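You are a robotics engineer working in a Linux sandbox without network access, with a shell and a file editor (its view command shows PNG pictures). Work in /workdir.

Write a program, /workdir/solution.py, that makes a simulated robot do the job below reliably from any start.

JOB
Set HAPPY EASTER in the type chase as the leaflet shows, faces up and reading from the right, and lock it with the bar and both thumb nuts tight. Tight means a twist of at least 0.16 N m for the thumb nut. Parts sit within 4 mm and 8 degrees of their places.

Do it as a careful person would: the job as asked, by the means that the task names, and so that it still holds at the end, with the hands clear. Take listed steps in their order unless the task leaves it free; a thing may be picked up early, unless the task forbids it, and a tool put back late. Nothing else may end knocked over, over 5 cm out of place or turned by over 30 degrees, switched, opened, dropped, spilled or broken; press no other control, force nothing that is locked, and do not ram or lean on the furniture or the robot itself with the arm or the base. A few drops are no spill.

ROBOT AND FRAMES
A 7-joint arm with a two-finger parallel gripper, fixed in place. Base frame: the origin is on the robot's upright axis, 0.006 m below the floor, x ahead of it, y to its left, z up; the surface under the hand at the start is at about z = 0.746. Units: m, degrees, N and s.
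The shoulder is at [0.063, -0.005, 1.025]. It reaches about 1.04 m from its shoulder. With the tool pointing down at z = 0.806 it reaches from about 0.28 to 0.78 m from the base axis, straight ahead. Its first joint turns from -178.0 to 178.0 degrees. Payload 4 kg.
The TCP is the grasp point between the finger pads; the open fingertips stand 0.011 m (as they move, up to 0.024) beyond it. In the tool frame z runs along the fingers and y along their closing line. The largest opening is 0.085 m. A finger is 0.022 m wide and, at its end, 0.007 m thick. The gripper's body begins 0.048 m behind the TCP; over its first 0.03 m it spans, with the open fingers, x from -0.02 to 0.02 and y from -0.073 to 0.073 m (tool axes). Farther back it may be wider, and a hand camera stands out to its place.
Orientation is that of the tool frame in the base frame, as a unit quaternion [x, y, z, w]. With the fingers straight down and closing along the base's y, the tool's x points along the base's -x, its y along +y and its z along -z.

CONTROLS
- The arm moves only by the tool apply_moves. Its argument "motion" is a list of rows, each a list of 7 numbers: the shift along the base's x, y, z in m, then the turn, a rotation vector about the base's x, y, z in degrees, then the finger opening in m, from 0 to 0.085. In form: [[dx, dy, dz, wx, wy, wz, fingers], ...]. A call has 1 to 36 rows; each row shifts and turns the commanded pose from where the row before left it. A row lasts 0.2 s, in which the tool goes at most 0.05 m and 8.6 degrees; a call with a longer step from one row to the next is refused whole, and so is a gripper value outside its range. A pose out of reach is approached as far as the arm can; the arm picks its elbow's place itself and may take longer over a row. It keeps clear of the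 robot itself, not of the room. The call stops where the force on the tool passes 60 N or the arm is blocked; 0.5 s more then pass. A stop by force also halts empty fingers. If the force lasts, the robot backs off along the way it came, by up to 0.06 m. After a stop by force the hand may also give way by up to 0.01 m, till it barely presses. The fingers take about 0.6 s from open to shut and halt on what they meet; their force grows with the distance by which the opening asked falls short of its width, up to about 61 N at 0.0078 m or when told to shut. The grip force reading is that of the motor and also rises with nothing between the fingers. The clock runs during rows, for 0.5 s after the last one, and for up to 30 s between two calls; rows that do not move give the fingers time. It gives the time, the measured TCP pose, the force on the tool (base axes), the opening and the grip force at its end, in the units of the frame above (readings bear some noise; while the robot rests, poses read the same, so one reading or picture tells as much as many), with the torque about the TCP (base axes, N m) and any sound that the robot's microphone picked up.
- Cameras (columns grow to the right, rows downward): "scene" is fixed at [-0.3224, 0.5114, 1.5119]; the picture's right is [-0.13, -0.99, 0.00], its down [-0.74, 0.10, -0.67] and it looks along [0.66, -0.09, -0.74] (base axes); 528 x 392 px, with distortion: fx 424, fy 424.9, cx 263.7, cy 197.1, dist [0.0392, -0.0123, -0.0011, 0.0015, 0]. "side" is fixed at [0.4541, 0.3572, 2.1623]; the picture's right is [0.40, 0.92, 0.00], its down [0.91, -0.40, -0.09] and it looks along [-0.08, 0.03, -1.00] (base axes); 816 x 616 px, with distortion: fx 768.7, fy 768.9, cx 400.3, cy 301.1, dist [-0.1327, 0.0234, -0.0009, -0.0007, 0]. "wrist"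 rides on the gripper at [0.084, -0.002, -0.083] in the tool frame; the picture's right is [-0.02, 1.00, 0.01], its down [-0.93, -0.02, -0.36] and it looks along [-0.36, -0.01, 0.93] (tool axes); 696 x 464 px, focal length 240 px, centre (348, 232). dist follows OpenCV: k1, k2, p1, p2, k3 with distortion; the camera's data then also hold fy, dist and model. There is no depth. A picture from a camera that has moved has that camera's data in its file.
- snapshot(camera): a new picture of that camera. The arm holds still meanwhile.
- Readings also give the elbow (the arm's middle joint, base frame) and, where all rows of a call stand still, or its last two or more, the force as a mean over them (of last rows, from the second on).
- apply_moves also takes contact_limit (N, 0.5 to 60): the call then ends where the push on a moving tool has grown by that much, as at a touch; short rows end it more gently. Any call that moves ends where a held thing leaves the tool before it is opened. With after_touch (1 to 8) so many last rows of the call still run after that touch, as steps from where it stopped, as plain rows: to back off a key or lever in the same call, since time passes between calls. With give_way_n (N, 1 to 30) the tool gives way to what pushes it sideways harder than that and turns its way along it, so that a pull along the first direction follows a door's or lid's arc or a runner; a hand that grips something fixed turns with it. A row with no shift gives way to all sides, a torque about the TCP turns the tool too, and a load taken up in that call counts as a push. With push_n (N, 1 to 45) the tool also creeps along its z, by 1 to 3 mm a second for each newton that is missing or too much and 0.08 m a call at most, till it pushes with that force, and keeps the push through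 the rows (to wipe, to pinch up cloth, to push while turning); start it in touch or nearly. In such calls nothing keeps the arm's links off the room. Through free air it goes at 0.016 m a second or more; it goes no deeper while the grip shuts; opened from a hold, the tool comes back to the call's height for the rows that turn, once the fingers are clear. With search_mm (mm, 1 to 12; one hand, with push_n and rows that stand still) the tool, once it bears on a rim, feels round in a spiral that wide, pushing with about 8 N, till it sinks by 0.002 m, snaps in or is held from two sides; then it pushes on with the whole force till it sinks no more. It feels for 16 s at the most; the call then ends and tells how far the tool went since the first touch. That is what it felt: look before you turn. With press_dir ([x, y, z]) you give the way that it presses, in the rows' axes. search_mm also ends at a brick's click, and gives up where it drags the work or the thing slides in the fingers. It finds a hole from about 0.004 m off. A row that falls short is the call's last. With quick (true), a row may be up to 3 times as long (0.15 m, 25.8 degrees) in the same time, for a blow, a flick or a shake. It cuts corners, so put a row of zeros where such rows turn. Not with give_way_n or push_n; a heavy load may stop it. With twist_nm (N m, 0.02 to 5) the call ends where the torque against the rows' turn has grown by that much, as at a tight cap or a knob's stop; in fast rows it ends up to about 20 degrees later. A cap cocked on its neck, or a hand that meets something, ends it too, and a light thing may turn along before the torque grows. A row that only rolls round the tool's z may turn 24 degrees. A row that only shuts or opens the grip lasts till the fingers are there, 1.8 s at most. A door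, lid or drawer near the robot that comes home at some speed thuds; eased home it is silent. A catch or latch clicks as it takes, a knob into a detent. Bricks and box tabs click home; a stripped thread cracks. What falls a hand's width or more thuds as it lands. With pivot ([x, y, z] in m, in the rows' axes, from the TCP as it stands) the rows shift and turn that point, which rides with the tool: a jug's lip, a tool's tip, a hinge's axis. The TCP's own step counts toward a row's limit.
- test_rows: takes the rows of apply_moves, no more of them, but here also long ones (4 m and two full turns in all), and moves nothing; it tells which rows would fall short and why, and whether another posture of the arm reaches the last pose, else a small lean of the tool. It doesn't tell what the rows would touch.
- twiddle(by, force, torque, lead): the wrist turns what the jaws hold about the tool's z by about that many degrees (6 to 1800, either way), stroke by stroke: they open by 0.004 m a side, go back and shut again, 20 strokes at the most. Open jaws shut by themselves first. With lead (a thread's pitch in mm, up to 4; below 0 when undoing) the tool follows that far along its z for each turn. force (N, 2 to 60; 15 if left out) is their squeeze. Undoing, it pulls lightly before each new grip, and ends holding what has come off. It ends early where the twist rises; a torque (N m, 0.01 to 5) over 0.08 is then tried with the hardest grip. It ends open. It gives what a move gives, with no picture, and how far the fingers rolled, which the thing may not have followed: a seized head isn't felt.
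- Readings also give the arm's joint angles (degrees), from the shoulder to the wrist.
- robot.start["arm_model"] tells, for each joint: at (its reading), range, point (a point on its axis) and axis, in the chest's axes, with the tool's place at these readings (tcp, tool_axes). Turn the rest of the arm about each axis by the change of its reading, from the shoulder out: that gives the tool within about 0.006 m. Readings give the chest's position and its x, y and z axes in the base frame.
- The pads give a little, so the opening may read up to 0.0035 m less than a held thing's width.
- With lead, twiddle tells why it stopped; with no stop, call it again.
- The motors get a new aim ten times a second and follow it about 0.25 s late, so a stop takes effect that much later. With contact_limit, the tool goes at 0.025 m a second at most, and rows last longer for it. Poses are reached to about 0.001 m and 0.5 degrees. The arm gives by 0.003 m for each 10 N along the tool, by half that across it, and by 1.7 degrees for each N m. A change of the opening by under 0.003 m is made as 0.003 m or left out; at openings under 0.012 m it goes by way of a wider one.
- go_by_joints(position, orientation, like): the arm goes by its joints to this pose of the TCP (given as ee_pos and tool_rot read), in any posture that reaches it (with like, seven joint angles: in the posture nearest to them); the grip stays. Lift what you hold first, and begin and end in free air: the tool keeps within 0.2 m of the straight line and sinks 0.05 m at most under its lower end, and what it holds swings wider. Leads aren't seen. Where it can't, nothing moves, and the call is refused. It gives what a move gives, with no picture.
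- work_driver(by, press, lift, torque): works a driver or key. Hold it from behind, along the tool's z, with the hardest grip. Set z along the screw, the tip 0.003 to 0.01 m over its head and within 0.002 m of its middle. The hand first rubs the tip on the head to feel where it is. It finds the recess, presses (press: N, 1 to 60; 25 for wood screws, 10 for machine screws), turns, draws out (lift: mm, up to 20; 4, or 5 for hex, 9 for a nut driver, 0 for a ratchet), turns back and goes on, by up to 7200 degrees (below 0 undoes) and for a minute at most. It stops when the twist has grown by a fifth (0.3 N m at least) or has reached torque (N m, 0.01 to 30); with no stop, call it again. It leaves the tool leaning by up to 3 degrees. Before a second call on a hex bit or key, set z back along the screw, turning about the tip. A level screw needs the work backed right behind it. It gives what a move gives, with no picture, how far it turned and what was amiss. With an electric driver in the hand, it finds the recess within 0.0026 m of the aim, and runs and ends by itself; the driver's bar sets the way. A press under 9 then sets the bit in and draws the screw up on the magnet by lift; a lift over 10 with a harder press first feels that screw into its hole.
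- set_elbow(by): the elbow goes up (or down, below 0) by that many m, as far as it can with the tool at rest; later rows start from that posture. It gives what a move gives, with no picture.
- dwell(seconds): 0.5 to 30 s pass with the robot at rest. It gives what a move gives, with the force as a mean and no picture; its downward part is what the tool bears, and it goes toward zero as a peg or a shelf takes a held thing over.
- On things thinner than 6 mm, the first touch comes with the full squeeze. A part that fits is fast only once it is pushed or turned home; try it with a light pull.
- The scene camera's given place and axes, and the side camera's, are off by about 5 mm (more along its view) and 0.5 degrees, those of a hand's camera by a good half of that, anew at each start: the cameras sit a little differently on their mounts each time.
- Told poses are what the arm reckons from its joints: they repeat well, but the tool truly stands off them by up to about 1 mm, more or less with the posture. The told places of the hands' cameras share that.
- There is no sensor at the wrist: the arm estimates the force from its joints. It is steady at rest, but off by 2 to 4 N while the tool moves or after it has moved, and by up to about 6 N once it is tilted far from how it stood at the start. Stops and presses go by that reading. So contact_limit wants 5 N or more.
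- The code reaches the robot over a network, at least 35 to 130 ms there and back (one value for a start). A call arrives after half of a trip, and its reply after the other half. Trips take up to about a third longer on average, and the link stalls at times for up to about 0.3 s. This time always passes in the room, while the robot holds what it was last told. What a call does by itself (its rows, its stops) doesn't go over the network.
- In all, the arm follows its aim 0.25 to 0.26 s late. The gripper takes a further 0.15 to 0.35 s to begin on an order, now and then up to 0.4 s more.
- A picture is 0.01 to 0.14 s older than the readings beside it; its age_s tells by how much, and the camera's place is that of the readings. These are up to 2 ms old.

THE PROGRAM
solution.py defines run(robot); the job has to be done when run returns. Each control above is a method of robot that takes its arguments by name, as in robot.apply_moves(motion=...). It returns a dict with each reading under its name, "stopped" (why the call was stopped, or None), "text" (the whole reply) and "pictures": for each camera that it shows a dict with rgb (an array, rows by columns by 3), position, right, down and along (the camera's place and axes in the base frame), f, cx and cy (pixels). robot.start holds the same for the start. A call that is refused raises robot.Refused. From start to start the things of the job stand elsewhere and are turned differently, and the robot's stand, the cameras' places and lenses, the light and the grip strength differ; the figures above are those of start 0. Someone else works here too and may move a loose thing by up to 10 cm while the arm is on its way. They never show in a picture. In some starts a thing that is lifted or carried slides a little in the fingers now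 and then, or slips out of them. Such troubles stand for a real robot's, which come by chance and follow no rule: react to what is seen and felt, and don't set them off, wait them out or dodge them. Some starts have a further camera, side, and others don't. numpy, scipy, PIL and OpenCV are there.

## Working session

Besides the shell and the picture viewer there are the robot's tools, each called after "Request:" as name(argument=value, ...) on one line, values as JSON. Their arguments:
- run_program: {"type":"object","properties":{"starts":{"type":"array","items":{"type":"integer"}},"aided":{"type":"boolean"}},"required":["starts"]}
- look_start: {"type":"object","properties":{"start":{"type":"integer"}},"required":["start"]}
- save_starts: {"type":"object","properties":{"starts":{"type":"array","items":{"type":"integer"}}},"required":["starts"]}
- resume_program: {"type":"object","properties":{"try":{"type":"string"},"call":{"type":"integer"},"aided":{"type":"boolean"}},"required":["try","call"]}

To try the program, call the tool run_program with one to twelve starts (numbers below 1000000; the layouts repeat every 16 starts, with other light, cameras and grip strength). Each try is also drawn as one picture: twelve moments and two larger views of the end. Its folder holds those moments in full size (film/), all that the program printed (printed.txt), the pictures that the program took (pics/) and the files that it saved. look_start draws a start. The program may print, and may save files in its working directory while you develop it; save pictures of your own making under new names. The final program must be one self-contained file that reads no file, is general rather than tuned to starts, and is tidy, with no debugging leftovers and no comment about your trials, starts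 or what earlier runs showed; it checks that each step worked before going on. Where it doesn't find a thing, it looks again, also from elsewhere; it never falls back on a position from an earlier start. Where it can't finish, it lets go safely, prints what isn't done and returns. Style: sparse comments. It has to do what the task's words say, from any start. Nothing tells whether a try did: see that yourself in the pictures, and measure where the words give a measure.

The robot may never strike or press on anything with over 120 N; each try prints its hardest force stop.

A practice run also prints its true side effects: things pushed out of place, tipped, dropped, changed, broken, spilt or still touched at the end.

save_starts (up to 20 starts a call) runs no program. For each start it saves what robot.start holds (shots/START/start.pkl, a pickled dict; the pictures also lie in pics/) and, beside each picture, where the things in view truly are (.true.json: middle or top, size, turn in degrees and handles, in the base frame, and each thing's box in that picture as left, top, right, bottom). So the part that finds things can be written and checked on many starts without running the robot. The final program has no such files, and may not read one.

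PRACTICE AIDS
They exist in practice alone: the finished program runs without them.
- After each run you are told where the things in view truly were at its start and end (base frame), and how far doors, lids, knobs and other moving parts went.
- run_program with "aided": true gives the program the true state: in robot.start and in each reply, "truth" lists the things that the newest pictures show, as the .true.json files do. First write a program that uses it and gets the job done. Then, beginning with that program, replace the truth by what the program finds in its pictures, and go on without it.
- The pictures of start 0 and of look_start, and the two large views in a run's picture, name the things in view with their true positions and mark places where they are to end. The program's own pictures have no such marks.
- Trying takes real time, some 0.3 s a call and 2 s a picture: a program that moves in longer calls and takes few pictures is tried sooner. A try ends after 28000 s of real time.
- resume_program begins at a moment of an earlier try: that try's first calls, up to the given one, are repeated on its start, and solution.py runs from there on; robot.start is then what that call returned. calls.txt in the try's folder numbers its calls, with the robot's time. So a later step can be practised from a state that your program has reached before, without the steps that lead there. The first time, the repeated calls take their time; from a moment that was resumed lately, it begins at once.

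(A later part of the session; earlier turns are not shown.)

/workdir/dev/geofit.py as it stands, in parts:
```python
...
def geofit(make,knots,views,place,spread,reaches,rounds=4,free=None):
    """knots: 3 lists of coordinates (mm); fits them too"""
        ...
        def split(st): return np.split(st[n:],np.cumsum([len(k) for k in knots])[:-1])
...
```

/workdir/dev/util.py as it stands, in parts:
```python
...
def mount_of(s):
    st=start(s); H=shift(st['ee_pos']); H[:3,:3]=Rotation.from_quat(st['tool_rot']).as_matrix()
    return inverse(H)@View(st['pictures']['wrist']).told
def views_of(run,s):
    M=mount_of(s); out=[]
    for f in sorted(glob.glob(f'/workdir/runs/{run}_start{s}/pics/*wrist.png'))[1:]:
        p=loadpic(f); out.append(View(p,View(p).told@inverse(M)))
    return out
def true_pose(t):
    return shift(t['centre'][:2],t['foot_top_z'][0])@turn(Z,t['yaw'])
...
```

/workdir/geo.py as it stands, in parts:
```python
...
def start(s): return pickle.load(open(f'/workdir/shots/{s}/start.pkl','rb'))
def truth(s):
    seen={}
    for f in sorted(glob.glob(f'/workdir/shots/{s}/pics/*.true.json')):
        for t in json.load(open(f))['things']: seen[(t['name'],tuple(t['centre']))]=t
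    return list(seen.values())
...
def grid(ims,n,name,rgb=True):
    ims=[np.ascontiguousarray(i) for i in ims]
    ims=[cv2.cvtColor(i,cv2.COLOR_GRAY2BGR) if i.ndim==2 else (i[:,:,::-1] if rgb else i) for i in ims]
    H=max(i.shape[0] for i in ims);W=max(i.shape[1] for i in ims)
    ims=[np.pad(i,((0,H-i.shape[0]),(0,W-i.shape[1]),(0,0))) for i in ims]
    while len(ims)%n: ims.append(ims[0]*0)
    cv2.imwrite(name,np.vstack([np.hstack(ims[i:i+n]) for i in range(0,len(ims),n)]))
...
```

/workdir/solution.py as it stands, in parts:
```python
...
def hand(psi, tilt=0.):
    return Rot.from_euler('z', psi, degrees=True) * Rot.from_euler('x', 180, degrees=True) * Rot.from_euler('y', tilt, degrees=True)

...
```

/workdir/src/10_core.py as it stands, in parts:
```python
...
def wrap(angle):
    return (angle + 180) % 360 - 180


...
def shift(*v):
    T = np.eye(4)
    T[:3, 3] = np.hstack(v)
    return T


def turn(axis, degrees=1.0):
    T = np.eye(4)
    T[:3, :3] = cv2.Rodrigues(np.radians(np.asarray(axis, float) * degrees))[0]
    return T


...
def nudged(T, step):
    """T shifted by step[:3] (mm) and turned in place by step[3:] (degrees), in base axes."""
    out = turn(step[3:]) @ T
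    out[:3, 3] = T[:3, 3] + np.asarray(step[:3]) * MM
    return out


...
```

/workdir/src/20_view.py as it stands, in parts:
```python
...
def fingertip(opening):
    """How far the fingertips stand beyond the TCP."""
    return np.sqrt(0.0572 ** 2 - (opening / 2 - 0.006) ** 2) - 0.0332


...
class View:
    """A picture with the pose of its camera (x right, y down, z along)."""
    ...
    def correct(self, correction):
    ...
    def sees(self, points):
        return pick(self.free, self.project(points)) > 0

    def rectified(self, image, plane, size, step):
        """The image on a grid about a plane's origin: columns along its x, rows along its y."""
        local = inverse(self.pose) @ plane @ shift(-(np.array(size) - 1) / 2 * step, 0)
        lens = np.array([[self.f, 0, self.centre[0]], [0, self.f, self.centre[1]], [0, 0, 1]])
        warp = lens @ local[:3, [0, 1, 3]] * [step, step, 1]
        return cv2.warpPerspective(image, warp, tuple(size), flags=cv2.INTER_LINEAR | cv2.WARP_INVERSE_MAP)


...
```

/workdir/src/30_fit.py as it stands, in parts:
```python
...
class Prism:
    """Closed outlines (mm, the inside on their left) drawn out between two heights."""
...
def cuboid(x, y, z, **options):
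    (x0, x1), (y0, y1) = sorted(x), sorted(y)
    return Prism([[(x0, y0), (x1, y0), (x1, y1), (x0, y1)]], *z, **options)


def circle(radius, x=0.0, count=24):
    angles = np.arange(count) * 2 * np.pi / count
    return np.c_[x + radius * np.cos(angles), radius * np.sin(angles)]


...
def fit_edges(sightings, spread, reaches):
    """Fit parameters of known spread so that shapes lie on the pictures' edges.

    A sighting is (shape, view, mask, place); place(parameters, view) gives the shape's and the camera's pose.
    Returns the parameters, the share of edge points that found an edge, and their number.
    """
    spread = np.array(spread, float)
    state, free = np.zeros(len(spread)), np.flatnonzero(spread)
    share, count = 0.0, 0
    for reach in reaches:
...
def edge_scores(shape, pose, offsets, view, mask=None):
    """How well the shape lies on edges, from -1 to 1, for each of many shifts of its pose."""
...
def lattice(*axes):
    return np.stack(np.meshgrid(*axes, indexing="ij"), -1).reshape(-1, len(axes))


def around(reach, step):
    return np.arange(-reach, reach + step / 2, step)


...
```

View /workdir/v/a.jpg

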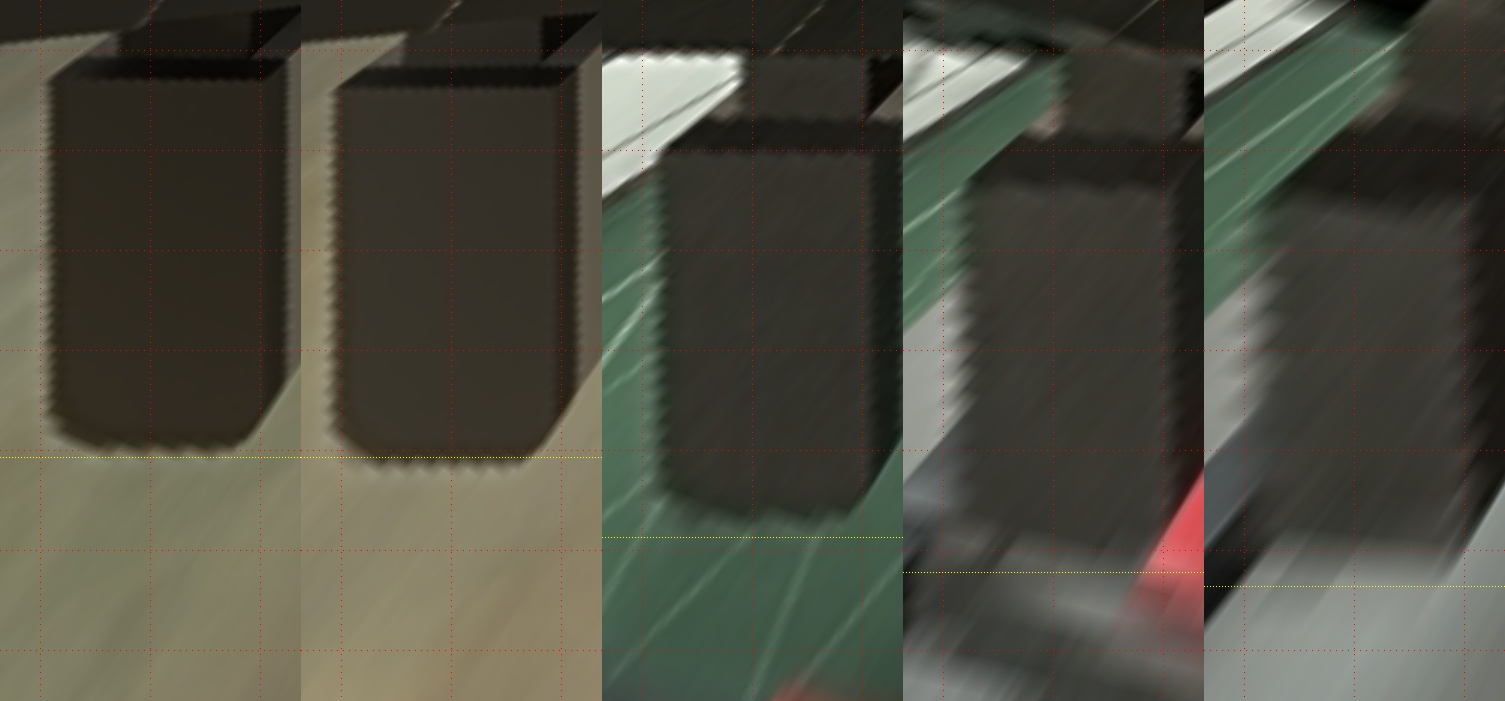

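```bash
cd /workdir; cat > dev/pads.py <<'E'
from dev.util import *
def pads(w,r,th):
    h,tip=w*500,fingertip(w)/MM
    arc=circle(r,11-r,12)[:4]+[0,tip-r]
    loop=np.vstack([[(-11,tip-37.5),(11,tip-37.5)],arc,arc[::-1]*[-1,1]])
    return [Prism([loop],lo,lo+th,dark=True,step=1.5) for lo in (h,-h-th)]
S=sorted(map(int,os.listdir('shots')))
def view0(s):
    st=start(s); H=shift(st['ee_pos']); H[:3,:3]=Rotation.from_quat(st['tool_rot']).as_matrix()
    return View(st['pictures']['wrist'],H,st['width'])
V=[view0(s) for s in S]
for r,th in ((5,7.5),(6,7.5),(7,7.5),(6,7),(6,8)):
    R=[]
    for v in V:
        P=pads(v.opening,r,th); one=v.free*0+1; H=v.hand@turn(X,90)
        O=lattice(around(7,.7),around(7,.7),around(4,1))
        d=np.r_[O[edge_scores(P,H,-O@v.pose[:3,:3].T*MM,v,one).argmax()],0,0,0]
        st,sh,c=fit_edges([(P,v,one,lambda s,v:(H,v.told@nudged(np.eye(4),s+d)))],[3,3,3,.05,.05,.05],(4,3,2,1.5))
        R.append(np.r_[(st+d)[:3],sh])
    R=np.array(R);print(r,th,R.mean(0),R.std(0),R[2])
E
time python3 -m dev.pads
cat > dev/glyphs.py <<'E'
from dev.util import *
V=views_of('005',2)
b,k=pickle.load(open('dev/cal2.pkl','rb'))
for v in V: v.correct(nudged(np.eye(4),b[4:10]))
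ims=[]
for t in truth(2):
    if 'block' not in t['name']: continue
    T=true_pose(t)@shift(0,0,.0245)
    v=min(V,key=lambda v:np.linalg.norm(v.eye[:2]-T[:2,3]))
    im=v.rectified(v.rgb,T,(261,301),.0001)[::-1].copy(); ims.append(im)
v=V[20]; im=v.rectified(v.rgb,shift(.48,.27,.769),(261,301),.001)[::-1].copy(); ims.append(im)
v=V[-5]; im=v.rectified(v.rgb,shift(.44,-.3,.762),(261,301),.001)[::-1].copy(); ims.append(im)
grid(ims,6,'v/a.jpg')
E
python3 -m dev.glyphs
```

```text
5 7.5 [0.5055 0.6106 0.9582 0.5564] [1.9215 1.4747 3.2262 0.0701] [-1.7358  4.3765 -0.9233  0.5793]
6 7.5 [0.5081 0.7177 0.802  0.5528] [1.922  1.4994 3.1674 0.0604] [-1.7286  4.4205 -0.9713  0.5687]
7 7.5 [0.3562 0.9114 0.7753 0.5191] [1.6193 1.4251 3.1259 0.067 ] [-1.733   4.4345 -1.0303  0.5455]
6 7 [0.4603 0.6632 0.7989 0.5243] [1.8072 1.4875 3.1493 0.07  ] [-1.7389  4.3932 -0.9748  0.5062]
6 8 [0.4706 0.5405 0.4357 0.5233] [2.1083 1.8979 3.1939 0.0629] [-1.7265  4.4378 -0.9365  0.4938]
real	0m12.055s
user	0m11.781s
sys	0m0.268s
```

View /workdir/v/a.jpg

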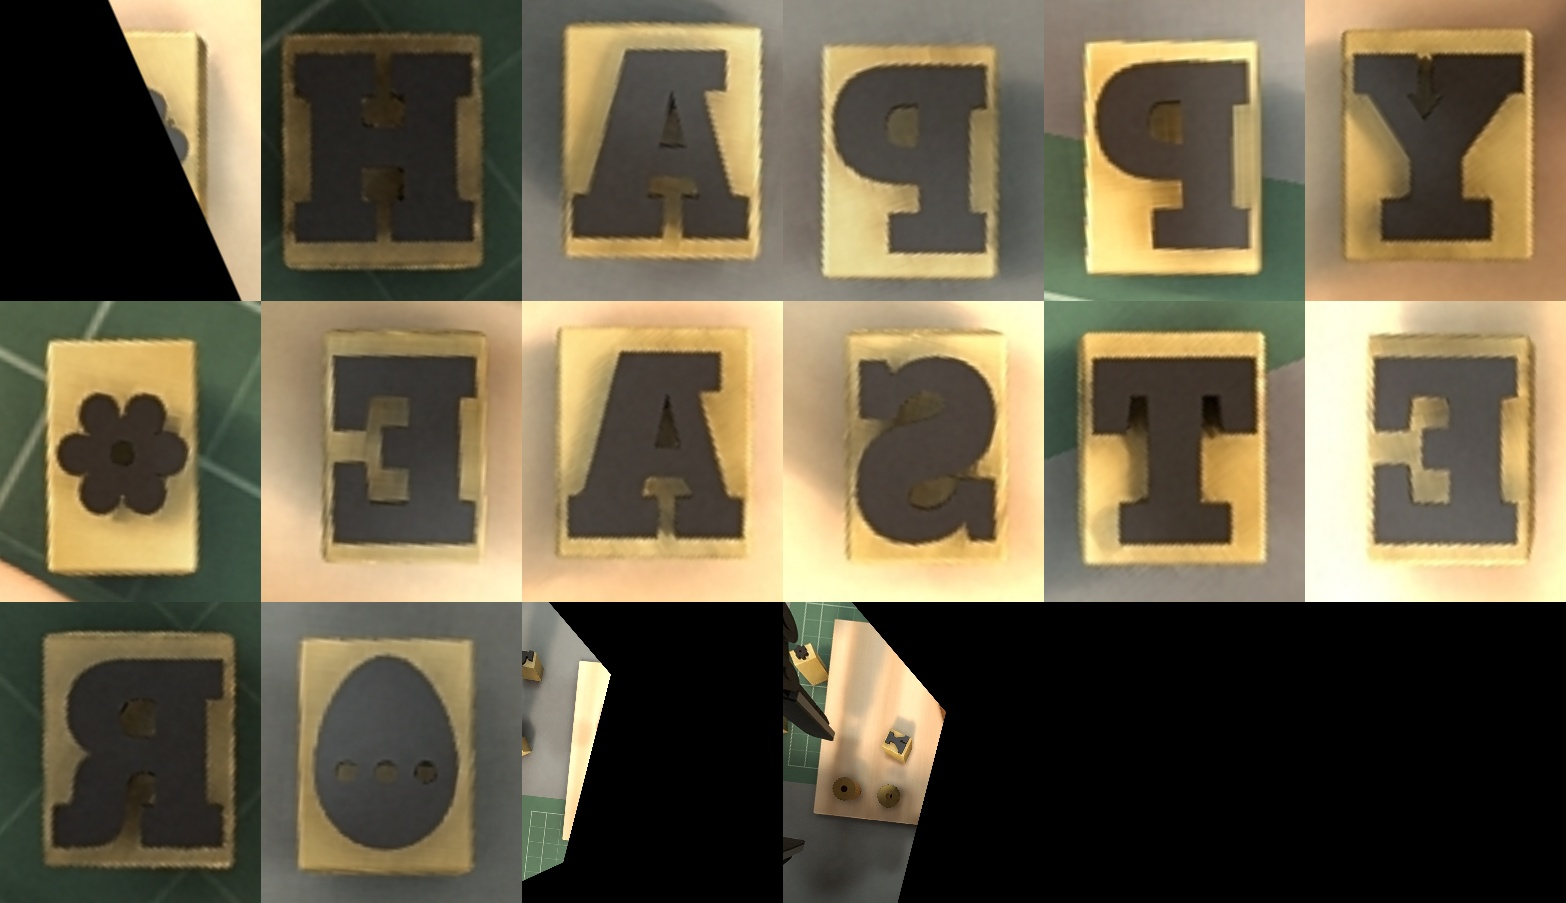

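```bash
cd /workdir; cat > src/40_parts.py <<'E'


# ---------------------------------------------------------------- the parts, in mm at scale 1

DEPTH, SHOULDER, TYPE_HIGH = 24.0, 20.3, 23.3
WIDTHS = {"daisy": 15.45, "egg": 18.0, "H": 20.25, "A": 20.25, "P": 18.0, "Y": 19.6, "E": 16.85, "S": 16.6,
          "T": 19.0, "R": 19.6, "B": 18.3, "N": 20.5}
BAR = (222.0, 24.0, 12.0)
STUD_X, STUD_TOP = 100.0, 23.0
WALL_X, WALL_Y, WALL_TOP = 65.1, 37.5, 9.1
NUT_RADIUS, NUT_NECK, NUT_TOP = 10.0, 8.0, 20.0
PLATE, BOARD = 4.0, 8.0

# The leaflet's rows, each from the right, with the side of the bar that it stands on.
ROWS = ((1, ("daisy", "H", "A", "P", "P", "Y", "daisy")), (-1, ("E", "A", "S", "T", "E", "R", "egg")))

# Outlines of the faces as x y pairs in tenths of a mm; a bar begins a hole.
FACES = {
#FACES
}


def face_loops(kind):
    return [np.array(loop.split(), float).reshape(-1, 2) / 10 for loop in FACES[kind].split("|")]
E
cat > dev/faces.py <<'E'
from dev.util import *
raw={
'A':((656.5,445),[[(567,538),(658,538),(658,497),(643,497),(647,477),(686,477),(691,497),(674,497),(674,538),(746,538),(746,496),(732,496),(704,392),(721,392),(721,352),(620,352),(582,496),(567,496)],[(654,448),(667,396),(680,448)]]),
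'Y':((1438,148.5),[[(1381,241),(1492,241),(1492,199),(1463,199),(1463,160),(1508,95),(1524,95),(1524,56),(1433,56),(1433,94),(1442,94),(1425,119),(1408,94),(1420,94),(1420,56),(1353,56),(1353,94),(1367,94),(1410,160),(1410,199),(1381,199)]]),
'E':((1445,450),[[(1374,543),(1516,543),(1516,501),(1502,501),(1502,399),(1516,399),(1516,357),(1375,357),(1375,430),(1406,430),(1412,397),(1448,397),(1448,428),(1422,428),(1422,469),(1448,469),(1448,503),(1412,503),(1405,464),(1374,464)]]),
'T':((1175,451),[[(1119,544),(1231,544),(1231,503),(1202,503),(1202,398),(1220,398),(1226,433),(1257,433),(1257,358),(1093,358),(1093,433),(1124,433),(1130,398),(1148,398),(1148,503),(1119,503)]]),
'P':((909,159),[[(889,252),(985,252),(985,211),(971,211),(971,107),(985,107),(985,66),(895,66),(868,70),(847,84),(835,105),(833,128),(840,155),(858,175),(886,185),(918,185),(918,211),(889,211)],[(918,104),(918,146),(897,145),(887,134),(887,116),(897,105)]]),
'R':((137.5,753.5),[[(52,847),(95,847),(113,838),(122,820),(129,785),(138,773),(155,772),(155,806),(141,806),(141,847),(223,847),(223,805),(208,805),(208,701),(223,701),(223,660),(125,660),(94,666),(74,683),(68,707),(75,733),(97,752),(82,765),(72,803),(52,805)],[(155,699),(155,735),(131,734),(121,724),(121,709),(131,700)]]),
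}
F={k:[(np.array(l)-c)*[1,-1] for l in L] for k,(c,L) in raw.items()}
q=np.array([(21,20),(21,52),(8,52),(8,94),(89,94),(89,52),(75,52)])
h=np.vstack([q,q[::-1]*[1,-1]]); F['H']=[np.vstack([h,-h])]
F['daisy']=[np.array([(r*np.cos(np.radians(a+60*i)),r*np.sin(np.radians(a+60*i))) for i in range(6) for a,r in ((-30,43),(-19,59),(-7,65),(7,65),(19,59))]),circle(12,0,6)]
q=np.array([(16,95),(37,80),(57,48),(69,10),(71,-25),(63,-60),(42,-86),(15,-96)]); F['egg']=[np.vstack([q,q[::-1]*[-1,1]])]+[circle(12,x,5)+[0,-18] for x in (-39,0,39)]
if os.path.exists('dev/auto.pkl'): F.update(pickle.load(open('dev/auto.pkl','rb')))
import textwrap,re
out=''
for k in WIDTHS:
    if k not in F: continue
    L=[]
    for i,l in enumerate(F[k]):
        l=np.round(l).astype(int)
        if (cv2.contourArea(np.float32(l),True)>0)!=(i==0): l=l[::-1]
        L.append(' '.join(f'{x}_{y}' for x,y in l))
    lines=textwrap.wrap(' | '.join(L),106-len(k),break_on_hyphens=False)
    out+=f'    "{k}": "'+(' "\n'+' '*(8+len(k))+'"').join(lines).replace('_',' ')+'",\n'
s=open('src/40_parts.py').read()
s=re.sub(r'FACES = \{\n.*?\n\}',lambda m:'FACES = {\n'+out+'}',s,1,re.S)
open('src/40_parts.py','w').write(s)
E
python3 -m dev.faces 2>/dev/null
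cat > dev/glyphs.py <<'E'
from dev.util import *
from dev.geofit import geofit
V=views_of('005',2); del V[10:14]; del V[4]
b,k=pickle.load(open('dev/cal2.pkl','rb'))
for v in V: v.correct(nudged(np.eye(4),b[4:10]))
for t in truth(2):
    if 'block' not in t['name']: continue
    kind=t['name'].split()[1].upper() if 'letter' in t['name'] else t['name'].split()[0]
    if kind not in FACES: continue
    T=true_pose(t)@shift(0,0,.001)
    VV=[v for v in V if np.linalg.norm(v.eye[:2]-T[:2,3])<.14 and v.sees(T[None,:3,3])[0]]
    print(kind,len(VV),end=' ')
    geofit(lambda x,y,z:[cuboid((-x[1],x[1]),(-y[1],y[1]),(0,z[0])),Prism([l*[x[0]/(WIDTHS[kind]/2-1.2),y[0]/9.4] for l in face_loops(kind)],*z,dark=True,step=1.5)],[[WIDTHS[kind]/2-1.2,WIDTHS[kind]/2],[9.4,12],[20.3,23.3]],VV,lambda s,v:(nudged(T,np.r_[s[:3],0,0,s[3]]),v.pose),[2,2,2,2],(4,3,2,2),2)
ims=[]
for c in ((.48,.24,.769),(.42,.28,.769),(.402,-.353,.765),(.396,-.348,.765)):
    v=min(V,key=lambda v:np.linalg.norm(v.eye[:2]-c[:2])); print(v.eye); ims.append(v.rectified(v.rgb,shift(c),(401,401),.00025)[::-1].copy())
grid(ims[:3],4,'v/a.jpg')
E
python3 -m dev.glyphs
```

```text
daisy 10 [ 1.07 -0.94 -1.26 -0.01] [array([6.59, 7.62]), array([ 9.51, 11.86]), array([20.83, 23.47])] 0.856 776
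H 7 [ 0.11 -0.84 -0.71  0.56] [array([ 8.92, 10.16]), array([ 9.52, 11.97]), array([20.7, 23. ])] 0.822 871
A 8 [ 0.57 -0.54 -1.08 -0.19] [array([8.9 , 9.96]), array([ 9.62, 11.97]), array([21.07, 23.19])] 0.88 999
P 6 [ 0.51 -0.57 -0.84  0.15] [array([7.98, 8.88]), array([ 9.59, 11.97]), array([20.65, 23.09])] 0.895 674
P 8 [ 0.3  -0.3  -1.03  0.36] [array([8.  , 8.97]), array([ 9.63, 11.95]), array([20.86, 23.21])] 0.867 899
Y 8 [-0.05 -0.5  -1.34  0.42] [array([8.7 , 9.82]), array([ 9.67, 11.91]), array([20.83, 23.25])] 0.83 764
daisy 5 [ 0.34 -0.77 -0.51  0.24] [array([6.64, 7.71]), array([ 9.51, 11.95]), array([20.43, 23.02])] 0.923 470
E 12 [ 0.29 -0.94 -1.45 -0.09] [array([7.44, 8.21]), array([ 9.61, 11.88]), array([21.18, 23.31])] 0.831 1285
A 9 [-0.01 -0.58 -1.84 -0.38] [array([8.84, 9.75]), array([ 9.65, 12.07]), array([20.98, 23.3 ])] 0.851 1006
T 9 [ 0.15 -0.21 -0.77  0.5 ] [array([8.25, 9.48]), array([ 9.47, 11.98]), array([20.35, 23.24])] 0.851 980
E 10 [ 0.73 -0.12 -1.42  0.13] [array([7.36, 8.41]), array([ 9.63, 11.85]), array([21.02, 23.27])] 0.876 1177
R 6 [ 0.18 -0.71 -0.99 -0.25] [array([8.57, 9.77]), array([ 9.55, 11.95]), array([20.88, 23.53])] 0.827 628
egg 5 [-0.13 -0.34 -0.8  -0.31] [array([7.95, 8.8 ]), array([ 9.43, 11.81]), array([20.95, 23.39])] 0.819 417
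[0.5131 0.239  0.8727]
[0.4095 0.2715 0.8663]
[ 0.4316 -0.3445  0.8728]
[ 0.4316 -0.3445  0.8728]
```

View /workdir/v/a.jpg

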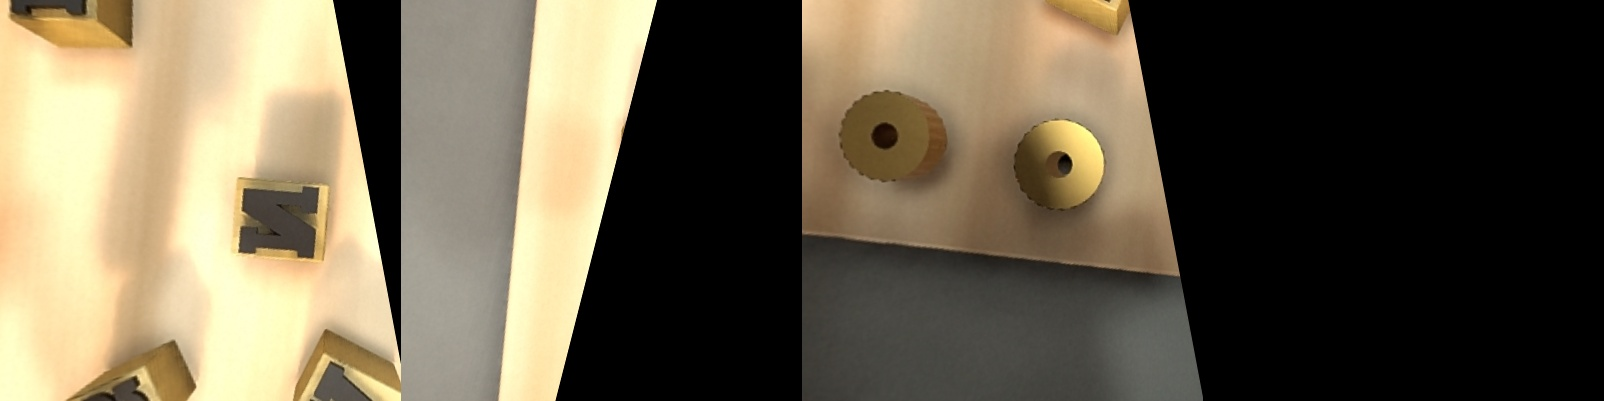

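```bash
cd /workdir && ls -la . src dev runs && cat src/10_core.py src/20_view.py
```

```text
.:
total 52
drwxr-xr-x  9 agent agent 4096 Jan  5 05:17 .
drwxr-xr-x 22 root  root  4096 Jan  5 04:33 ..
drwxr-xr-x  2 agent agent 4096 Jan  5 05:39 dev
-rw-r--r--  1 agent agent 2326 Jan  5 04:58 geo.py
drwxr-xr-x  2 agent agent 4096 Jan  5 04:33 pics
drwxr-xr-x 16 agent agent 4096 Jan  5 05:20 runs
drwxr-xr-x 38 agent agent 4096 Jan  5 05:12 shots
-rw-r--r--  1 agent agent  462 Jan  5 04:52 show_truth.py
-rw-r--r--  1 agent agent 2052 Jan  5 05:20 solution.py
drwxr-xr-x  2 agent agent 4096 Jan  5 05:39 src
drwxr-xr-x  3 agent agent 4096 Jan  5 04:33 start0
drwxr-xr-x  2 agent agent 4096 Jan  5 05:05 v

dev:
total 36
drwxr-xr-x 2 agent agent 4096 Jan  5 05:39 .
drwxr-xr-x 9 agent agent 4096 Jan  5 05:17 ..
-rw-r--r-- 1 agent agent  420 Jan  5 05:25 cal2.pkl
-rw-r--r-- 1 agent agent 2730 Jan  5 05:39 faces.py
-rw-r--r-- 1 agent agent  506 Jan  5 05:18 fitchase.py
-rw-r--r-- 1 agent agent 2359 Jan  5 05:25 geofit.py
-rw-r--r-- 1 agent agent 1088 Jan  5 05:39 glyphs.py
-rw-r--r-- 1 agent agent  979 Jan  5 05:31 pads.py
-rw-r--r-- 1 agent agent 1269 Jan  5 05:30 util.py

runs:
total 64
drwxr-xr-x 16 agent agent 4096 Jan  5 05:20 .
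drwxr-xr-x  9 agent agent 4096 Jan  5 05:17 ..
drwxr-xr-x  4 agent agent 4096 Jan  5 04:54 002_start0
drwxr-xr-x  4 agent agent 4096 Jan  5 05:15 004_start0
drwxr-xr-x  4 agent agent 4096 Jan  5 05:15 004_start10
drwxr-xr-x  4 agent agent 4096 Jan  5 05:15 004_start11
drwxr-xr-x  4 agent agent 4096 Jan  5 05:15 004_start14
drwxr-xr-x  4 agent agent 4096 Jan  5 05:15 004_start15
drwxr-xr-x  4 agent agent 4096 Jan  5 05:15 004_start2
drwxr-xr-x  4 agent agent 4096 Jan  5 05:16 004_start4
drwxr-xr-x  4 agent agent 4096 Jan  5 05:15 004_start5
drwxr-xr-x  4 agent agent 4096 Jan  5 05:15 004_start6
drwxr-xr-x  4 agent agent 4096 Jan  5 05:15 004_start7
drwxr-xr-x  4 agent agent 4096 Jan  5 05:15 004_start8
drwxr-xr-x  4 agent agent 4096 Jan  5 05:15 004_start9
drwxr-xr-x  4 agent agent 4096 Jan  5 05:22 005_start2

src:
total 32
drwxr-xr-x 2 agent agent 4096 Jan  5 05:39 .
drwxr-xr-x 9 agent agent 4096 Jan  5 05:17 ..
-rw-r--r-- 1 agent agent 1776 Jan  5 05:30 10_core.py
-rw-r--r-- 1 agent agent 4713 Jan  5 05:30 20_view.py
-rw-r--r-- 1 agent agent 8062 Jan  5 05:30 30_fit.py
-rw-r--r-- 1 agent agent 2719 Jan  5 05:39 40_parts.py
"""Set HAPPY EASTER in the type chase and lock it with the bar and both thumb nuts."""
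import functools
import itertools

import cv2
import numpy as np
from scipy import ndimage
from scipy.spatial.transform import Rotation

MM = 0.001
X, Y, Z = np.eye(3)


# ---------------------------------------------------------------- poses

def unit(v):
    return v / (np.linalg.norm(v, axis=-1, keepdims=True) + 1e-12)


def wrap(angle):
    return (angle + 180) % 360 - 180


def bearing(v):
    return np.degrees(np.arctan2(v[..., 1], v[..., 0]))


def angle_between(a, b):
    return np.degrees(np.arccos(np.clip(np.sum(unit(a) * unit(b), -1), -1, 1)))


def shift(*v):
    T = np.eye(4)
    T[:3, 3] = np.hstack(v)
    return T


def turn(axis, degrees=1.0):
    T = np.eye(4)
    T[:3, :3] = cv2.Rodrigues(np.radians(np.asarray(axis, float) * degrees))[0]
    return T


def inverse(T):
    out = np.eye(4)
    out[:3, :3] = T[:3, :3].T
    out[:3, 3] = -T[:3, 3] @ T[:3, :3]
    return out


def apply(T, points):
    return np.asarray(points) @ T[:3, :3].T + T[:3, 3]


def rotation_vector(a, b):
    """The turn from pose a to pose b, about the base's axes, in degrees."""
    return Rotation.from_matrix(b[:3, :3] @ a[:3, :3].T).as_rotvec(degrees=True)


def nudged(T, step):
    """T shifted by step[:3] (mm) and turned in place by step[3:] (degrees), in base axes."""
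    out = turn(step[3:]) @ T
    out[:3, 3] = T[:3, 3] + np.asarray(step[:3]) * MM
    return out


def distance(a, b):
    return np.linalg.norm(a[:3, 3] - b[:3, 3])


def corners(box):
    return np.array(list(itertools.product(*np.transpose(box))))


def span(x, y, z):
    """A box as its lowest and highest corner, from three ranges in mm."""
    return np.sort(np.transpose([x, y, z]), axis=0) * MM


# ---------------------------------------------------------------- the hand and its camera

OPEN = 0.085
PAD = 11 * MM


def fingertip(opening):
    """How far the fingertips stand beyond the TCP."""
    return np.sqrt(0.0572 ** 2 - (opening / 2 - 0.006) ** 2) - 0.0332


def hand_boxes(opening):
    """Pads, knuckles, links, palm, wrist and camera, in the tool frame."""
    half, tip = opening / 2 / MM, fingertip(opening) / MM
    boxes = []
    for side in (1, -1):
        boxes += [span((-11, 11), (side * half, side * (half + 7.5)), (tip - 19, tip)),
                  span((-11, 11), (side * half, side * (half + 16)), (tip - 38, tip - 19)),
                  span((-20, 20), (side * half, side * (half + 31)), (tip - 62, tip - 37))]
    reach = 62 + half / 4
    return boxes + [span((-20, 20), (-reach, reach), (-100, tip - 60)),
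                    span((-39, 39), (-43, 43), (-150, -62)),
                    span((-48, 48), (-48, 48), (-330, -130)),
                    span((40, 92), (-48, 48), (-215, -135)),
                    span((40, 112), (-28, 28), (-125, -74))]


class View:
    """A picture with the pose of its camera (x right, y down, z along)."""

    def __init__(self, picture, hand=None, opening=OPEN, correction=np.eye(4)):
        self.rgb = np.ascontiguousarray(picture["rgb"], np.uint8)
        self.f, self.centre = picture["f"], np.array([picture["cx"], picture["cy"]]) - 0.5
        self.told = shift(picture["position"])
        axes = np.transpose([picture["right"], picture["down"], picture["along"]])
        self.told[:3, :3] = Rotation.from_matrix(axes).as_matrix()
        self.hand, self.opening = hand, opening
        self.correct(correction)

    def correct(self, correction):
        self.pose = self.told @ correction
        self.eye = self.pose[:3, 3]
        self.free = np.ones(self.rgb.shape[:2], np.uint8)
        if self.hand is not None:
            margin = 9 if np.allclose(correction, np.eye(4)) else 2
            for box in hand_boxes(self.opening)[:8]:
                self.blank(self.free, apply(self.hand, np.maximum(corners(box), [-1, -1, -0.085])), margin)

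    def grain(self):
        """Each pixel's edge direction as a doubled-angle vector, longer for a clearer edge."""
        smooth = cv2.GaussianBlur(tones(self.rgb), (0, 0), 0.9)
        u, v = (cv2.Sobel(smooth, cv2.CV_32F, a, 1 - a, scale=1 / 8) for a in (1, 0))
        doubled = np.dstack([(u * u - v * v).sum(2), 2 * (u * v).sum(2)])
        size = np.sqrt(np.linalg.norm(doubled, axis=2, keepdims=True))
        return np.int8(127 * doubled / (size * size + 3 * size + 4))

    def blank(self, mask, points, margin):
        """Clear the outline of some points in a mask of the picture."""
        if np.min((points - self.eye) @ self.pose[:3, 2]) > 0.005:
            hull = cv2.convexHull(np.round(self.project(points)).astype(np.int32))
            cv2.fillConvexPoly(mask, hull, 0)
            cv2.polylines(mask, [hull], True, 0, 2 * margin)

    def project(self, points, pose=None):
        pose = self.pose if pose is None else pose
        local = (points - pose[:3, 3]) @ pose[:3, :3]
        return local[..., :2] / np.maximum(local[..., 2:], 1e-4) * self.f + self.centre

    def rays(self, pixels):
        flat = (np.asarray(pixels, float) - self.centre) / self.f
        return flat @ self.pose[:3, :2].T + self.pose[:3, 2]

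    def at_height(self, pixels, z):
        rays = self.rays(pixels)
        return self.eye + rays * ((z - self.eye[2]) / np.minimum(rays[..., 2], -1e-3))[..., None]

    def sees(self, points):
        return pick(self.free, self.project(points)) > 0

    def rectified(self, image, plane, size, step):
        """The image on a grid about a plane's origin: columns along its x, rows along its y."""
        local = inverse(self.pose) @ plane @ shift(-(np.array(size) - 1) / 2 * step, 0)
        lens = np.array([[self.f, 0, self.centre[0]], [0, self.f, self.centre[1]], [0, 0, 1]])
        warp = lens @ local[:3, [0, 1, 3]] * [step, step, 1]
        return cv2.warpPerspective(image, warp, tuple(size), flags=cv2.INTER_LINEAR | cv2.WARP_INVERSE_MAP)


def pick(image, pixels):
    """The image's nearest values, and zero outside it."""
    u, v = np.moveaxis(np.round(np.clip(pixels, -1, 1e4)).astype(int), -1, 0)
    inside = (u >= 0) & (v >= 0) & (u < image.shape[1]) & (v < image.shape[0])
    values = image[v * inside, u * inside]
    return values * (inside if image.ndim == 2 else inside[..., None])


def tones(rgb):
    """Brightness, red against green, and yellow against blue."""
    return cv2.transform(rgb.astype(np.float32), np.array([[.35, .45, .2], [1.2, -1.2, 0], [.4, .4, -.8]]))
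```

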